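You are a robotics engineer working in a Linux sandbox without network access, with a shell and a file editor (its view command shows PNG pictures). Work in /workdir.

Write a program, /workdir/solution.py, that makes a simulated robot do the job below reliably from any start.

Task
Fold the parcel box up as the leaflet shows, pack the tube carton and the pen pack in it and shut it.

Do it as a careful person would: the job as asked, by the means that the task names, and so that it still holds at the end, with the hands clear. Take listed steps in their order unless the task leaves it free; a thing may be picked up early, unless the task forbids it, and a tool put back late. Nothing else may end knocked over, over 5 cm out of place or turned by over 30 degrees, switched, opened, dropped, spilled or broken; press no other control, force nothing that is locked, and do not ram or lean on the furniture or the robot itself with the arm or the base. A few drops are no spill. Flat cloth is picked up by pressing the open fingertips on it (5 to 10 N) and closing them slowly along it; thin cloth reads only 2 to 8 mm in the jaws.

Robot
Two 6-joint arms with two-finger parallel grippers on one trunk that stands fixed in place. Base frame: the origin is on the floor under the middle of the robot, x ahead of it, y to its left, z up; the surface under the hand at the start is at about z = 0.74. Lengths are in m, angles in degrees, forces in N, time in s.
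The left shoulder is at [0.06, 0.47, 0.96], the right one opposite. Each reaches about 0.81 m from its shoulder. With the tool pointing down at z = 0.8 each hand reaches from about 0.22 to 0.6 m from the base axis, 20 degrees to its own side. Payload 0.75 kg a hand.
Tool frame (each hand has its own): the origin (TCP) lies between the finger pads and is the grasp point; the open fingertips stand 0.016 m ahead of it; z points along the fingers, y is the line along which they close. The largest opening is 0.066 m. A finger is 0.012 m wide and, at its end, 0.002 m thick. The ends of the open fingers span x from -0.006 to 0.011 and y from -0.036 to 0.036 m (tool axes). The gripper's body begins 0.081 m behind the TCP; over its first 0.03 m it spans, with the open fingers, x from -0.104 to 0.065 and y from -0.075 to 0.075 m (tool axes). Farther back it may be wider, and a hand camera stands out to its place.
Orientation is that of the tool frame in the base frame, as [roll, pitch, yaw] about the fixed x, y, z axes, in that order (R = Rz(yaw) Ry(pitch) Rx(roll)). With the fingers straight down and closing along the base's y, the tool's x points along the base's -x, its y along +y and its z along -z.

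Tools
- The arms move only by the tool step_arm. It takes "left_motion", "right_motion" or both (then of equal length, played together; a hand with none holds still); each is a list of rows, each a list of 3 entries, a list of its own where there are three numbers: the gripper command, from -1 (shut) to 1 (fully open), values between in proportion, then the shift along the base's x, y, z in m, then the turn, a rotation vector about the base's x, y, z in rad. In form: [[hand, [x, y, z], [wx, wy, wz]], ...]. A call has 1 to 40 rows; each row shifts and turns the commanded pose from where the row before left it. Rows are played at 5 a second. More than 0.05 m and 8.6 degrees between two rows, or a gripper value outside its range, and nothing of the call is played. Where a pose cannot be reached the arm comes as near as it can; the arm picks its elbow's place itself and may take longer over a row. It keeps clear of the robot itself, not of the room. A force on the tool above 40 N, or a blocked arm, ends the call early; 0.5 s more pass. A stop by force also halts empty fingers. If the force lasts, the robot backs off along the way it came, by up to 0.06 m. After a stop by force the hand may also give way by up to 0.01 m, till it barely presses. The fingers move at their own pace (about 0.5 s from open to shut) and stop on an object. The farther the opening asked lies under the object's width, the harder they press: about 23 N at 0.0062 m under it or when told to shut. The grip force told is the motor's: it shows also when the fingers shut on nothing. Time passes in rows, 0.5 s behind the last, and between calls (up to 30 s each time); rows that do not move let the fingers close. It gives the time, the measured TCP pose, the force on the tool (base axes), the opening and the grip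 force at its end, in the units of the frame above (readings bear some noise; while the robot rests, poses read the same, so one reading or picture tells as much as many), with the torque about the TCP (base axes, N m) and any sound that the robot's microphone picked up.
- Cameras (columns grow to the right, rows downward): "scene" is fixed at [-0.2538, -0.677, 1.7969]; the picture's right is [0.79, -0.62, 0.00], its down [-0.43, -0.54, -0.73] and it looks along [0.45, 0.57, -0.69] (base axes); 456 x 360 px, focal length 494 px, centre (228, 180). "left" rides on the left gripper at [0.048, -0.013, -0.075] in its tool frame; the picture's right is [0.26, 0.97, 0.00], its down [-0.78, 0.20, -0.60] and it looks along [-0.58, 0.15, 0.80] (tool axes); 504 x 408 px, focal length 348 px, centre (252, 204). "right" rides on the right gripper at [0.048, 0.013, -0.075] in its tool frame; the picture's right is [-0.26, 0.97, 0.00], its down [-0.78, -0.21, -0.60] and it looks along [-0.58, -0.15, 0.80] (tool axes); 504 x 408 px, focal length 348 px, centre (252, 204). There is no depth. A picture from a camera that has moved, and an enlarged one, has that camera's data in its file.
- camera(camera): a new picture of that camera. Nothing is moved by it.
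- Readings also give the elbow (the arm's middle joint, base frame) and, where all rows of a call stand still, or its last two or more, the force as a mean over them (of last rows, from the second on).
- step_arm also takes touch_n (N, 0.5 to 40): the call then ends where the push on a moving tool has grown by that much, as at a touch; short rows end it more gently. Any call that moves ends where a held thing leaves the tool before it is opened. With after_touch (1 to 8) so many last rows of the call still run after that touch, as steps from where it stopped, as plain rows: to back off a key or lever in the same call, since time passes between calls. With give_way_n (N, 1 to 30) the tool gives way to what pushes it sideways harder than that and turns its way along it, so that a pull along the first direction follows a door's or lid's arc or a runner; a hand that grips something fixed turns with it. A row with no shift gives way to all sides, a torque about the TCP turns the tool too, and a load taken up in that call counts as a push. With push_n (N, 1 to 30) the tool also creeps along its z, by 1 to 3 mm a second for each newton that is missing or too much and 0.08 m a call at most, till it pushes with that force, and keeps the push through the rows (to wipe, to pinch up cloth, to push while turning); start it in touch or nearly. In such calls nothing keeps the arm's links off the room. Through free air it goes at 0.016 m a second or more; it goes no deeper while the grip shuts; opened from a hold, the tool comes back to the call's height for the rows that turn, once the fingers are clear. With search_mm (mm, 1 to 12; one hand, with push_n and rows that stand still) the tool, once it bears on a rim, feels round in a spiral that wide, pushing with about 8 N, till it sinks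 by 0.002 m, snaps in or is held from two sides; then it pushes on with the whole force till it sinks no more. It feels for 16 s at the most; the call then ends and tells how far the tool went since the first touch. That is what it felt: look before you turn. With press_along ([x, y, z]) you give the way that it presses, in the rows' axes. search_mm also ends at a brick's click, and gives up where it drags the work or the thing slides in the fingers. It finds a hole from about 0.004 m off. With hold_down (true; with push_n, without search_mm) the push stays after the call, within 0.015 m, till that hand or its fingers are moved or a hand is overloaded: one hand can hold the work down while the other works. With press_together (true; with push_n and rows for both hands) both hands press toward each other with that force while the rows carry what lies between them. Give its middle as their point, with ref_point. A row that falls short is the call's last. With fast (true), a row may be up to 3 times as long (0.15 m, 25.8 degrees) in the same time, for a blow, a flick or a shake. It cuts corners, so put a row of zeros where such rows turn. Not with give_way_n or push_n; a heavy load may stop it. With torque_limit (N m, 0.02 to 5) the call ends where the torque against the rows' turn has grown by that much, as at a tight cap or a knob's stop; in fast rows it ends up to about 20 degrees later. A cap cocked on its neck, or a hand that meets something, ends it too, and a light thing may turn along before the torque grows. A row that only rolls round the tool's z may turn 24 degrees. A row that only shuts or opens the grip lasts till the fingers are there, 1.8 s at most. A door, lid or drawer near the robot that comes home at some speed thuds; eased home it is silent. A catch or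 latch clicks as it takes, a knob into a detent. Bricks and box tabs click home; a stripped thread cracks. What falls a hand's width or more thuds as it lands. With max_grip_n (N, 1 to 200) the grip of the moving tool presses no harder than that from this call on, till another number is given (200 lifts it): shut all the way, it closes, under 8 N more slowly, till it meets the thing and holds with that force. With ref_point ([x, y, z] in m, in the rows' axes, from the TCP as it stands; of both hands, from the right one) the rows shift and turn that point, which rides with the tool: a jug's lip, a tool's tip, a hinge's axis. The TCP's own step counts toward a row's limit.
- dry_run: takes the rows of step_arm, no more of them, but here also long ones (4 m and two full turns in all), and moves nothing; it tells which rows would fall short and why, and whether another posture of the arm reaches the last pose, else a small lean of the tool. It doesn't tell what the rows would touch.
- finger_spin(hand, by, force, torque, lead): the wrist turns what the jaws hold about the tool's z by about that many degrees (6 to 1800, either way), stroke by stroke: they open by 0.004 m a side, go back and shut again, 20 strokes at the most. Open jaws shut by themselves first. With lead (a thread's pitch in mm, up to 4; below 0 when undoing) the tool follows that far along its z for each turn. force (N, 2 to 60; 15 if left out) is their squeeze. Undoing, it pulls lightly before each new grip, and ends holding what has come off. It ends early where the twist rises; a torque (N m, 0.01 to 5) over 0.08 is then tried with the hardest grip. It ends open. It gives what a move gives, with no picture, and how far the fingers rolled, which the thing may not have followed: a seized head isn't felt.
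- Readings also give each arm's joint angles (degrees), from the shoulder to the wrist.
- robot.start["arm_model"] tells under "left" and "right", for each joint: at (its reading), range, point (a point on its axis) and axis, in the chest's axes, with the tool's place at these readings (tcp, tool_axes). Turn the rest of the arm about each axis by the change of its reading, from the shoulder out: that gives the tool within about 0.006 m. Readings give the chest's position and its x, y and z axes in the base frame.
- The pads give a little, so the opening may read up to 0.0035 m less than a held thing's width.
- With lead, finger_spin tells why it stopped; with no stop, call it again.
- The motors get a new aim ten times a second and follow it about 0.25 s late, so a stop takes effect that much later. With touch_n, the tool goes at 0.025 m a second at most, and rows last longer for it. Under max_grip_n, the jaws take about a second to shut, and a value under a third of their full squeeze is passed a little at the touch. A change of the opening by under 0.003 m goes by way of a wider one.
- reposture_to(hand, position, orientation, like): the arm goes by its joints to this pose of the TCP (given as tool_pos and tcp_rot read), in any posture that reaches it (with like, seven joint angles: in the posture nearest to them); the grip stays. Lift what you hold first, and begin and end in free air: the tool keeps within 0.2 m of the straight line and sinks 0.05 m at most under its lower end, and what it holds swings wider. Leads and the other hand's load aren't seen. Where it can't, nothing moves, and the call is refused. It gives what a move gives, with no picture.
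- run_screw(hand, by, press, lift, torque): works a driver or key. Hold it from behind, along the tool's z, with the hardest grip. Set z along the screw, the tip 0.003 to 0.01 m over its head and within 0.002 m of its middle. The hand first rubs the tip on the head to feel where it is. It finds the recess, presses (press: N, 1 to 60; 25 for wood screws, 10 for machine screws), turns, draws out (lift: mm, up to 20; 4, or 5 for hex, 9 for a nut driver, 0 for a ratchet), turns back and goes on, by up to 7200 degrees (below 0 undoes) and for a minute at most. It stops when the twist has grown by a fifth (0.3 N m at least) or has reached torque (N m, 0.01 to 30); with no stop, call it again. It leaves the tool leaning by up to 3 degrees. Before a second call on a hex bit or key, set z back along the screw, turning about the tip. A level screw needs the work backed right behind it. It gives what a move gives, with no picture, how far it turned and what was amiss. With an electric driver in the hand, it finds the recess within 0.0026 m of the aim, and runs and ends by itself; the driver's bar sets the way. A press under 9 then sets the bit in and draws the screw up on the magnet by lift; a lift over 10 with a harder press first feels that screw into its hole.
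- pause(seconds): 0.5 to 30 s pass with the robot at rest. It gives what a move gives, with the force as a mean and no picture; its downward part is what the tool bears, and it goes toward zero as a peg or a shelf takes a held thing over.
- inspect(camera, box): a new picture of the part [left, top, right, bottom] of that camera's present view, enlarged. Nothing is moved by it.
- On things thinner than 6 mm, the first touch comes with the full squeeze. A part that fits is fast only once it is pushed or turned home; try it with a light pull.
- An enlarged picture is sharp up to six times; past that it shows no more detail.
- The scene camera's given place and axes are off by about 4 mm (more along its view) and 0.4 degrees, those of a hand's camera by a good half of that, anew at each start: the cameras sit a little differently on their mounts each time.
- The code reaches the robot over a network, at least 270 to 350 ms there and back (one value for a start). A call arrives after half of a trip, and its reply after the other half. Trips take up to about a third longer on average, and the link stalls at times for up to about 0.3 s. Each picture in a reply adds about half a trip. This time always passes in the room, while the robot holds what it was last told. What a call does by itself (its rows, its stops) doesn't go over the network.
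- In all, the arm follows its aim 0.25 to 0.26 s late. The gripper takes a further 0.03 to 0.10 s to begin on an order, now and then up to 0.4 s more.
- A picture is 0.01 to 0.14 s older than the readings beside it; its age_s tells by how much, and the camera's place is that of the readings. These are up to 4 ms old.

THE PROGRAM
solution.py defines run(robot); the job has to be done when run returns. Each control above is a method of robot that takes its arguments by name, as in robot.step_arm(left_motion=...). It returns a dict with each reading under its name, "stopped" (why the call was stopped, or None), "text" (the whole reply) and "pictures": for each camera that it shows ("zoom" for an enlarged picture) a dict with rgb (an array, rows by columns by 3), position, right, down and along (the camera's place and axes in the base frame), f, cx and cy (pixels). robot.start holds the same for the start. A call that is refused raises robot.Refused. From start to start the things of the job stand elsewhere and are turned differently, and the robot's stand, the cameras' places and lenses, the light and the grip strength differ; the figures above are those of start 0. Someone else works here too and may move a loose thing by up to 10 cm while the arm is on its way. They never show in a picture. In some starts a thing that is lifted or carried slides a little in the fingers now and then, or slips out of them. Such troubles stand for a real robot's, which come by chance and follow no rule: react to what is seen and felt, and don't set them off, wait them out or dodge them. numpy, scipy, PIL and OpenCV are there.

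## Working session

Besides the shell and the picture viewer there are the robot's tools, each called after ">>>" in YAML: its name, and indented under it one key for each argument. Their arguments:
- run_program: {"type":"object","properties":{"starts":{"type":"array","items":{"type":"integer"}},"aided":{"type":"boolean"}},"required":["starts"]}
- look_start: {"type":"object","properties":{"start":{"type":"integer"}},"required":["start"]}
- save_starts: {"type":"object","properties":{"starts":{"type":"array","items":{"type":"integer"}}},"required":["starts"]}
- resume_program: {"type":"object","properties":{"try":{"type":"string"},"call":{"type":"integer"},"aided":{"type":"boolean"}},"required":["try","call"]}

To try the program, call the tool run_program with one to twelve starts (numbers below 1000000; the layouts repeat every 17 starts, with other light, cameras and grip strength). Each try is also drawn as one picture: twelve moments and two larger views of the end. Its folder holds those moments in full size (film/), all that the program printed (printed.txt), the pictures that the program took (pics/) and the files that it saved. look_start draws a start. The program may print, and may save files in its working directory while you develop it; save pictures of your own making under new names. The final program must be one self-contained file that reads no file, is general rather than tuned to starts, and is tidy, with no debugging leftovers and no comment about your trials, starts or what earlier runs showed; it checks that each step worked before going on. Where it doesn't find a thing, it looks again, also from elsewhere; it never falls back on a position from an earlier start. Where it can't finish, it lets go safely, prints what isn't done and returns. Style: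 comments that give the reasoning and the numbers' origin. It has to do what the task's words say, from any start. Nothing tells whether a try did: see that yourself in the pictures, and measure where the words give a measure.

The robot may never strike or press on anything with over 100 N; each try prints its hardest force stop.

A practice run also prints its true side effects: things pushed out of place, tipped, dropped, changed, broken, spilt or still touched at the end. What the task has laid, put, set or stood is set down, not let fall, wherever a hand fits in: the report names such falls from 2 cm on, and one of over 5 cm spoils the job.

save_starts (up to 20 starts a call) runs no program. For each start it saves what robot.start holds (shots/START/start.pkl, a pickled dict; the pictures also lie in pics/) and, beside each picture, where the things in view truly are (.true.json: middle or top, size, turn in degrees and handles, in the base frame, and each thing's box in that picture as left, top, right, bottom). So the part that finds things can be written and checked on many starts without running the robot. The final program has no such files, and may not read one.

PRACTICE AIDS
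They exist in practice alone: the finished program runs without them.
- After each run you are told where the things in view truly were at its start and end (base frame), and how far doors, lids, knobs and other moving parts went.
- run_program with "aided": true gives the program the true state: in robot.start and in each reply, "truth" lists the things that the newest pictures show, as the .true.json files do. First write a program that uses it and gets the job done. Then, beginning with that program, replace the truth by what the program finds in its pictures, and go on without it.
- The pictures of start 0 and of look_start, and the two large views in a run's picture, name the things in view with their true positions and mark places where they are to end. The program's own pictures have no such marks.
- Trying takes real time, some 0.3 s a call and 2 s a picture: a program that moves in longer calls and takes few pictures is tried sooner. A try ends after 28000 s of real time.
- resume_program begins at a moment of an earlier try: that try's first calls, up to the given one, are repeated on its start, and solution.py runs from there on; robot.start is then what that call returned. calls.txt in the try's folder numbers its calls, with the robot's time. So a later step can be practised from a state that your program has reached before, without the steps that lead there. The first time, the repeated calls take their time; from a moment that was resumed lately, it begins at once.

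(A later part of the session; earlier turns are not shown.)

```bash
cd /workdir; python3 dev/k2.py 70 44 48 50 38 51 31 49 35 40 46 47 36 2>&1 | tail -30; cat dev/k2.py; grep -c click runs/070_start*/notes.txt; grep SOUND runs/070_start*/notes.txt | cut -c1-160
```

```text
44 pen pack [ 125.9 -511.9   11. ] 2.0 {'size': [0.142, 0.04, 0.018], 'tilt': 1, 'foot_top_z': [0.741, 0.761]}
44 tube carton [ 57.1 313.2   9. ] 64.0 {'size': [0.085, 0.055, 0.019], 'tilt': 0, 'foot_top_z': [0.74, 0.759]}
from rp import *
G=load(['core','box','sight','calib','fold','job','dev']); Box=G['Box']
np.set_printoptions(precision=1,suppress=True,linewidth=220)
run=int(sys.argv[1])
for k in map(int,sys.argv[2].split(',')):
    L=getlog(run,k); lim=int(sys.argv[3]) if len(sys.argv)>3 else 1e9
    K=known([e for e in L if e.get('n',0)<=lim]); b=G['truth_box']({'truth':list(K.values())})
    for n in 'pen pack','tube carton':
        t=K[n]; print(k,n,b.local(np.array(t['centre'])),(t['yaw']-np.degrees(b.place[2])+180)%180-90,{a:v for a,v in t.items() if a not in('centre','yaw','name','box')})
runs/070_start31/notes.txt:1
runs/070_start35/notes.txt:1
runs/070_start36/notes.txt:1
runs/070_start38/notes.txt:1
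runs/070_start40/notes.txt:1
runs/070_start44/notes.txt:1
runs/070_start46/notes.txt:1
runs/070_start47/notes.txt:1
runs/070_start48/notes.txt:1
runs/070_start49/notes.txt:1
runs/070_start50/notes.txt:1
runs/070_start51/notes.txt:1
runs/070_start31/notes.txt:SOUND 263  1.0, 0.0], [-0.0003, 0.0, 1.0]] heard: click, click
runs/070_start35/notes.txt:SOUND 262  1.0, 0.0], [-0.0004, 0.0, 1.0]] heard: click, click
runs/070_start36/notes.txt:SOUND 287  1.0, 0.0], [-0.0005, 0.0, 1.0]] heard: click, click
runs/070_start38/notes.txt:SOUND 279 0.0, 1.0, 0.0], [0.0, 0.0, 1.0]] heard: click, click
runs/070_start40/notes.txt:SOUND 301  1.0, 0.0], [-0.0005, 0.0, 1.0]] heard: click, click stops so far: 1, the hardes
runs/070_start44/notes.txt:SOUND 265  1.0, 0.0], [-0.0004, 0.0, 1.0]] heard: click, click
runs/070_start46/notes.txt:SOUND 296 .0001], [-0.0002, -0.0001, 1.0]] heard: click, click
runs/070_start47/notes.txt:SOUND 286 .0001], [-0.0002, -0.0001, 1.0]] heard: click, click
runs/070_start48/notes.txt:SOUND 283 .0001], [-0.0002, -0.0001, 1.0]] heard: click, click
runs/070_start49/notes.txt:SOUND 303 .0001], [-0.0004, -0.0001, 1.0]] heard: click, click
runs/070_start50/notes.txt:SOUND 251  1.0, 0.0], [-0.0004, 0.0, 1.0]] heard: click, click
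runs/070_start51/notes.txt:SOUND 288  1.0, 0.0], [-0.0004, 0.0, 1.0]] heard: click, click
```

```bash
cd /workdir; grep -H "STOPPED.*force on" runs/06[3-9]_start*/notes.txt runs/070_start*/notes.txt -B1 | cut -c1-210 | head -70; echo; for d in runs/06[3-9]_start* runs/070_start*; do n=$(grep SOUND $d/notes.txt | grep -o click | wc -l); echo "$d $n $(head -c 60 $d/printed.txt | head -1)"; done | awk '$2!=2'
```

```text
runs/065_start0/notes.txt-== 313 t=826 locking the front wall: FW=51 WT=60 IW=36 FS=83 FFE=83 FBE=82 NS=88 NFE=85 NBE=82 @0.368,0.027,90 moved [0.4 0.8 0.3] err [-7.6  1.8  0.3] sh 0.93 {}
runs/065_start0/notes.txt:STOPPED 323 stopped in row 15 (left hand): the force on the tool passed its limit at 40 N (the reading
--
runs/065_start12/notes.txt-313 pinched FW=91 WT=65 IW=61 FS=87 FFE=94 FBE=81 NS=87 NFE=94 NBE=82 @0.366,0.029,88 l [ 2.  70.  43.8] F[-1.3  1.3 26.3] w12.2
runs/065_start12/notes.txt:STOPPED 314 stopped in row 4 (left hand): the force on the tool passed its limit at 42 N (the readings
--
runs/065_start15/notes.txt-341 105 FW=nan WT=88 IW=92 BW=6 FS=89 FFE=nan FBE=82 NS=90 NFE=90 NBE=83 NW=48 @0.407,-0.162,-90 r [ -29.4 -204.3    3.5] F[ 4.2 10.3 26. ] w0.0 l [-109.7 -237.3   37.7] F[-24.9 -20.3
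runs/065_start15/notes.txt:STOPPED 342 stopped in row 3 (left hand): the force on the tool passed its limit at 40 N (the readings
--
runs/065_start2/notes.txt-547 eased FW=89 WT=86 IW=93 BW=88 LID=78 FL=91 FS=nan FFE=90 FBE=89 FaW=99 NS=nan NFE=90 NBE=89 NW=92 @0.395,0.050,-269 r [ -6.8 -86.   36.5] F[-1.3 -1.2  1.1] w0.1 l [-3.7 49.6 69.4] 
runs/065_start2/notes.txt:STOPPED 548 stopped in row 10 (left hand): the force on the tool passed its limit at 43 N (the reading
--
runs/065_start2/notes.txt-== 560 t=1398 shutting the lid: FW=89 WT=90 IW=89 BW=86 LID=81 FL=88 FS=89 FFE=90 FBE=89 FaW=99 NS=89 NFE=90 NBE=89 NW=92 @0.395,0.051,91 moved [-1.1  6.9  0.1] err [-2.9 -2.6 -0.4] sh
runs/065_start2/notes.txt:STOPPED 561 stopped in row 10 (left hand): the force on the tool passed its limit at 48 N (the reading
--
runs/065_start2/notes.txt-== 569 t=1418 shutting the lid: FW=89 WT=93 IW=86 BW=86 LID=81 FL=88 FS=90 FFE=90 FBE=89 FaW=99 NS=90 NFE=90 NBE=89 NW=92 @0.407,0.038,92 moved [ 12.2 -13.1   0.5] err [-2.7 -2.8 -0.9]
runs/065_start2/notes.txt:STOPPED 570 stopped in row 23 (left hand): the force on the tool passed its limit at 45 N (the reading
--
runs/065_start2/notes.txt-== 578 t=1439 shutting the lid: FW=89 WT=94 IW=84 BW=86 LID=81 FL=88 FS=90 FFE=90 FBE=89 FaW=99 NS=90 NFE=90 NBE=89 NW=92 @0.414,0.032,92 moved [ 6.8 -6.2  0.9] err [-2.9 -2.9  0. ] sh
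runs/065_start2/notes.txt:STOPPED 579 stopped in row 23 (left hand): the force on the tool passed its limit at 44 N (the reading
--
runs/065_start2/notes.txt-== 599 t=1485 shutting the lid: FW=89 WT=95 IW=84 BW=86 LID=81 FL=88 FS=90 FFE=90 FBE=89 FaW=99 NS=90 NFE=90 NBE=89 NW=92 @0.424,0.021,93 moved [-0.2 -0.2  0. ] err [-2.6 -2.5 -0.5] sh
runs/065_start2/notes.txt:STOPPED 600 stopped in row 10 (left hand): the force on the tool passed its limit at 44 N (the reading
--
runs/065_start2/notes.txt-== 608 t=1506 shutting the lid: FW=89 WT=95 IW=84 BW=86 LID=81 FL=88 FS=90 FFE=90 FBE=89 FaW=98 NS=90 NFE=90 NBE=89 NW=92 @0.440,0.005,94 moved [ 15.5 -15.8   0.5] err [-3.1 -2.3 -0.9]
runs/065_start2/notes.txt:STOPPED 609 stopped in row 23 (left hand): the force on the tool passed its limit at 45 N (the reading
--
runs/065_start2/notes.txt-== 617 t=1527 shutting the lid: FW=89 WT=95 IW=84 BW=86 LID=81 FL=88 FS=90 FFE=90 FBE=89 FaW=98 NS=90 NFE=90 NBE=89 NW=92 @0.450,-0.004,95 moved [10.  -9.2  1. ] err [-3.1 -2.5 -0.9] s
runs/065_start2/notes.txt:STOPPED 618 stopped in row 23 (left hand): the force on the tool passed its limit at 48 N (the reading
--
runs/067_start11/notes.txt-SOUND 36  1.0, 0.0], [-0.0001, 0.0, 1.0]] heard: click, click stops so far: 1, the hardes
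runs/067_start11/notes.txt:STOPPED 36 stopped in row 4 (left hand): the force on the tool passed its limit at 40 N (the readings
--
runs/068_start3/notes.txt-59 on  @0.365,0.232,84 l [-6.4 37.   2.3] F[ 1.5  0.5 12.5] w0.0 r [  -1.1 -214.4    3.5] F[ 0.2 -0.9 14.9] w0.0
runs/068_start3/notes.txt:STOPPED 60 stopped in row 22 (left hand): the force on the tool passed its limit at 40 N (the reading
--
runs/068_start31/notes.txt-264 88/112 FW=80 WT=92 IW=15 FS=92 FFE=107 FBE=82 NS=92 NFE=105 NBE=83 @0.357,0.028,-270 l [ 1.9 71.7 42.4] F[-9.2 12.9 24.6] w38.2
runs/068_start31/notes.txt:STOPPED 268 stopped in row 2 (left hand): the force on the tool passed its limit at 45 N (the readings
--
runs/070_start40/notes.txt-84 on  @0.431,0.041,68 l [ 6.  33.7  3.1] F[ 0.1 -0.1 11.8] w0.0 r [   5.  -213.6    3.3] F[ 0.2 -0.5  9.4] w0.0
runs/070_start40/notes.txt:STOPPED 85 stopped in row 6 (right hand): the force on the tool passed its limit at 40 N (the reading
--
runs/070_start46/notes.txt-356 105 FW=nan WT=87 IW=92 BW=4 LID=2 FS=89 FFE=nan FBE=90 NS=89 NFE=90 NBE=90 NW=52 @0.415,0.166,89 l [ -33.6 -207.1   -1.1] F[ 5.6  7.6 24.9] w0.1 r [-112.7 -242.2   38.6] F[-24.8 -
runs/070_start46/notes.txt:STOPPED 357 stopped in row 2 (right hand): the force on the tool passed its limit at 44 N (the reading

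runs/063_start1 0 t 65.4
runs/063_start10 0 t 66.2
runs/063_start13 0 t 63.9
runs/063_start15 0 t 64.9
runs/063_start16 0 t 62.8
runs/063_start4 0 t 66.3
runs/064_start10 0 ~~~~~~~^^^^^^^^^^^^^^^^^^^^^^^
runs/064_start15 0 
runs/064_start4 0 move
runs/065_start0 0 FAILED in locking the front wall: the front is at 4 degrees 
runs/065_start11 0 FAILED in locking the front wall: the front is at 13 degrees
runs/065_start12 0 FAILED in locking the front wall: the box is not in sight | 
runs/065_start3 0 FAILED in finding the things: the arms could not be calibrat
runs/065_start9 0 FAILED in locking the front wall: the front is at 49 degrees
runs/068_start26 0 FAILED in raising the near side: the near side is at 1 degregrep: runs/063_start1/notes.txt: No such file or directory
grep: runs/063_start10/notes.txt: No such file or directory
grep: runs/063_start13/notes.txt: No such file or directory
grep: runs/063_start15/notes.txt: No such file or directory
grep: runs/063_start16/notes.txt: No such file or directory
grep: runs/063_start4/notes.txt: No such file or directory
```

```bash
cd /workdir; python3 -m pyflakes --version; python3 -m pycodestyle --version; python3 -m black --version; python3 --version; cat src/{core,box,sight,calib,fold,job}.py | grep -v "self.tell\|# dev" | awk 'length>120' | wc -l; grep -h -E " (on|dragged) " runs/06[5-9]_start*/notes.txt runs/070_start*/notes.txt | grep -oE "F\[[^]]*\]" | tr -d 'F[]' | awk '{f=sqrt($1*$1+$2*$2+$3*$3); print int(f/4)*4}' | sort -n | uniq -c
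```

```text
Python 3.13.15
43
     25 0
    112 4
    371 8
    282 12
     78 16
      4 20
      1 24
      1 28
python3.13: No module named pyflakes
python3.13: No module named pycodestyle
python3.13: No module named black
```

```bash
cd /workdir; cat dev/ed.py; for f in core box sight calib fold job; do awk -v f=$f 'length>120 && !/self.tell/ && !/# dev/ {print f":"NR": "$0}' src/$f.py; done; sed -n 1,30p dev/t.py; grep -n "pictures" dev/*.py | head
```

```text
def sub(f,a,b,n=1):
    f='/workdir/'+f; s=open(f).read(); assert a in s,(f,a); open(f,'w').write(s.replace(a,b) if n==0 else s.replace(a,b,n))
sight:55:         hidden = cv2.dilate(cv2.morphologyEx(dark, cv2.MORPH_OPEN, np.ones((7, 7), np.uint8)), np.ones((7, 7), np.uint8))
sight:98:         self.edges = np.stack([self.corners[:, i, None] + sides[:, i, None] * ((k + 0.5) / count + np.c_[[0, 1]] / length)
sight:111:     _slab.cut = np.all([other.depth_of(_slab.edges[0, :, 0]) < -0.3 for other in SLABS.values() if other is not _slab], 0)
sight:180:             matches = [find_edges(view, pose, body, feature, reach) for view, pose, feature in zip(views, poses, features)]
sight:210:     rim = max(cv2.findContours(cv2.dilate(shadow, np.ones((7, 7), np.uint8)), cv2.RETR_EXTERNAL, cv2.CHAIN_APPROX_NONE)[0], key=len)[::4, 0]
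sight:217:         there = (points @ Box(0, 0, heading).axes.T)[None] + np.c_[places[rows, :2], np.full(rows.sum(), TABLE)][:, None]
sight:256:         """The pack from above on a plain ground, at `step` metres a pixel, and a mask of it with 10 mm of the ground."""
sight:271:         xs, ys = (middle + step * np.arange(-n - rim, n + rim + 1) for middle, n in zip(centre, (np.array(reach) / step).astype(int)))
sight:274:         image = (sum(np.nan_to_num(rgb * clear[..., None]) for rgb, clear in layers) + 0.01 * ground) / (seen[..., None] + 0.01)
sight:290:         self.score, centre, yaw = self.match(views, centre, (0.008, 0.008), yaw + np.radians(np.arange(-8, 9)), 0.0008, in_box)
sight:303:                  [((17, 64, 6.5, 13), (0.3, 0.25, 0.25)), ((17, 64, -3.2, 3.2), yellow), ((17, 64, -13, -6.5), (0.55, 0.6, 1.2)),
calib:7: OPEN_FINGERS = Body([(FINGER, np.array([[1, 0, 0], [0, 0, s], [0, -1, 0]]) / 1000, np.array([0, s * WIDEST / 2, 0])) for s in (1, -1)])
calib:82:         places = search(views, Box(0, 0, 1), grid(np.arange(0.2, 0.6, 0.02), np.arange(-0.36, 0.37, 0.02), np.radians(np.arange(-175, 180, 10))))
calib:87:             fits = [fit for fit in (self.sight(view, box, (0.02, 0.06)) for view in views) if fit.matched > 40 and fit.share > 0.7]
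calib:95:         self.rig.travel({arm: self.vantage(arm, np.array([x, math.copysign(y, SHOULDER[arm.name][1]), TABLE]), (15, 0), (-1, 0), 0.42)
calib:132:             for lean, camera, distance, reach in (((20, 10), (-1, 0), 0.24, 190), ((0, 0), (0, 1), 0.2, 160), ((-20, 0), (0, 1), 0.2, 160),
calib:145:                     fits = [max((self.sight(view, box, spread) for spread in ((0.008, 0.025), (0.02, 0.07))), key=lambda fit: fit.matched)
calib:174:             fit = Fit(views, tints, lambda x: (Body.of(moved(x)), poses), np.r_[0.008, 0.008, 0.04, list(spreads.values())])
calib:191:         slots = [np.array([meant.at(s * u, v, CARD) for u, v in ((27, 66), (74, 66), (74, 83), (27, 83))]) for s in (-1, 1)]
calib:209:         spreads = {name: 8 if name in folded else 3 for name, angle in box.angle.items() if abs(angle) > 1 or name in folded}
fold:70:         rig.move({arm: [Way(box.at(0, v, CARD + 3)), Way(push=-8 * UP), Way(rows=2)] for arm, v in spots.items()}, 0.004)
fold:78:                 path = np.array([Box(*each).at(0, v, CARD + 3) for each in np.linspace(box.place, place, rows + 1)[done:done + 7]])
fold:109:             rig.move({arm: [Way(at(angle), finger=out, push=force * box.normal(ear, angle + 90) + 2.5 * box.normal(ear, angle))
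fold:130:             return Way(box.on(ear, 109 * s, 119), box.hand(-0.8 * angle * s, 0), push=force * box.normal(side, angle + 30))
fold:148:         rig.travel({arm: Way(box.at(144 * s, 60, 8), box.hand(8 * s, 0, (0, -s)), 0.06, finger=out)}, 0.075, within=0.002)
fold:156:             return Way(box.at(s * (93 + 10 * sin(angle)), 66, 31), box.hand(0, 0, (-sin(angle), -s * cos(angle))), 0.045,
fold:232:             rig.move({arm: [Way(at(roll, 36, -35), finger=out, push=8 * box.normal("top", roll)) for roll in range(15, 76, 15)]}, 0.004)
fold:240:         rig.move({arm: [Way(at(15))] + [Way(at(roll), push=8 * box.normal("top", roll)) for roll in np.linspace(40, 110, 6)]
fold:284:             return Way(point + width * across, box.hand(0, lean), 0.04 if lean > 30 else width - squeeze, push, finger=out)
fold:331:             rig.move({arm: [Way(start - 0.0007 * force * UP, box.hand(0, max(4 - force / 2, -3)), push=-force * UP), Way(rows=2)]}, 0.002)
fold:333:         rig.move({arm: [Way(start, box.hand(0, 0), push=NO_PUSH, rows=2), Way(rows=2), *opened(0.03), Way(box.at(0, 78, 70))]}, 0.01)
fold:396:         rig.move({arm: [at(*way) for way in ((15, 8), (30, 20), (45, 25), (60, 25), (75, 25), (90, 25))] + [Way(rows=3)]}, 0.012)
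fold:471:                         Way(opening=0, finger=rear, rows=4), Way(box.at(131 * s, -243, 9), finger=rear), Way(rows=1)]}, 0.008)
fold:485:         """Fold the flap so that it rests short of square: its spring against the front wall is what keeps the lid shut."""
fold:499:         rig.move({arm: [at(angle, 26, 4, 0) for angle in (110, 85, 60)] + [Way(box.at(0, -305, 50)), Way(box.at(0, -315, 70))]}, 0.01)
fold:515:         rig.move({arm: [near, at(48, 16, 72), at(62, 20, 65), at(76, 22, 58), at(90, 26, 50), at(90, 38), at(90, 49)]}, 0.008)
fold:548:         rig.move({tucker: [claw(taken - 1, 85, 0, 2), claw(taken, 105, 0, 3), Way(rows=2)], arm: Way(push=3 * out, rows=5)}, 0.003)
fold:554:         rig.move({tucker: [claw(80, 105), Way(box.at(0, 75, 55), box.hand(0, 6), 0.046, finger=out, rows=8), Way(rows=2)]}, 0.003)
fold:556:         rig.move({tucker: [Way(tucker.aimed_tip(-out), box.hand(0, -9), 0.062, NO_PUSH, finger=-out, rows=6), Way(rows=2)],
fold:564:         rig.move({tucker: [Way(push=NO_PUSH), Way(box.at(0, 31, 90), finger=-out)], arm: [Way(rows=5), Way(box.at(0, -120, 50))]}, 0.008)
job:168:         rig.move({arm: [Way(arm.tip()), *opened(min(pack.size[1] + 0.006, WIDEST)), Way(rows=1), Way(arm.tip() + 0.06 * UP)]}, 0.012)
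job:215:         """A place for the box, moved out till its middle is `on_table` from the table's edge, as far as the arms reach."""
job:226:         self.fold(self.place(0.36, 0.02, 0.07), lambda: self.fold_ears(end, [ear for ear in ears if self.box.angle[ear] < 58]),
"""offline reach/clearance of the whole flow: python3 t.py '[(x,y,heading,edge,dx,dy,dh)]' [v]"""
import sys; sys.path.insert(0,'/workdir/dev')
from off import *
import pickle
G=load(['core','box','sight','calib','fold','job']); G['print']=lambda *a:None
st=pickle.load(open('/workdir/shots/1/start.pkl','rb'))
Job=G['Job']; mode=sys.argv[2] if len(sys.argv)>2 else ''
for x,y,h,edge,dx,dy,dh in eval(sys.argv[1]):
    def Mk(rig,box): j=Job(rig); j.box=box; return j
    G['Mk']=Mk; J=make(G,x,y,np.float64(h),cls='Mk',verbose='q' not in mode); rig=J.rig; J.eyes.edge=edge; show=J.tell; J.tell=lambda tag,*a:print(J.stage,tag) if 'TROUBLE' in tag else show('     '+tag[:10]) if 't' in mode else None
    for n,a in rig.arms.items():
        r=G['Arm'](n,st); a.camera_p,a.camera_R=r.camera_p,r.camera_R
    rig.reply={'text':''}; J.eyes.views=lambda *a:[]
    def look(least=None,chains=None):
        show(J.stage[:10]+' '+','.join(least or {})[:9])
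        vp=J.viewpoints(); next(vp)
        if '2' in mode: next(vp)
        if 'v' in mode: show('   look')
        return True
    J.look=look
    def bring(x,y,old=J.bring):
        goal=np.array([x+dx,(y+dy)*J.box.flip,(np.pi/2+dh)*J.box.flip])
        if np.abs(J.box.place-goal).max()>1e-6:
            with J.attempt(): (J.slide if J.box.angle['front']>80 else J.drag)(goal)
            J.box.place=goal; look()
    J.bring=bring
    for p,c,yw in zip(J.packs,((.35,.33),(.44,-.35)),(-1.1,.8)):
        p.centre=np.array(c); p.yaw=yw; p.score=1; p.find=lambda *a,**k:True
    J.spotted=lambda *a:None
    J.eyes.start_up=lambda:(J.box,[])
dev/c5.py:9:    st=pickle.load(open(f'/workdir/shots/{k}/start.pkl','rb')); p=st['pictures']['scene']
dev/col.py:9:        a=cv2.blur(s['pictures'][c]['rgb'].astype(np.float32),(5,5)); V=a.mean(2)
dev/e10.py:14:    b.pic('scene',zoombox(robot.start['pictures']['scene'],W(0,100,30),130));b.pic('scene')
dev/e2.py:2:    b=Bot(robot); sc=robot.start['pictures']['scene']
dev/e3.py:2:    b=Bot(robot); sc=robot.start['pictures']['scene']
dev/e4.py:2:    b=Bot(robot); sc=robot.start['pictures']['scene']
dev/e5.py:7:        D.append(dict(tag=tag,cp=dict(b.cp),cR=dict(b.cR),read={k:v for k,v in b.r.items() if k not in('pictures','text','truth')}))
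dev/e6.py:2:    b=Bot(robot); sc=robot.start['pictures']['scene']
dev/e8.py:13:    b.pic('scene',zoombox(robot.start['pictures']['scene'],W(0,100,30),130));b.pic('scene')
dev/f1.py:18:        v=View(a,st['pictures'][n]); v.pic=st['pictures'][n]; v.dark=(0.9-v.light)/.55
```

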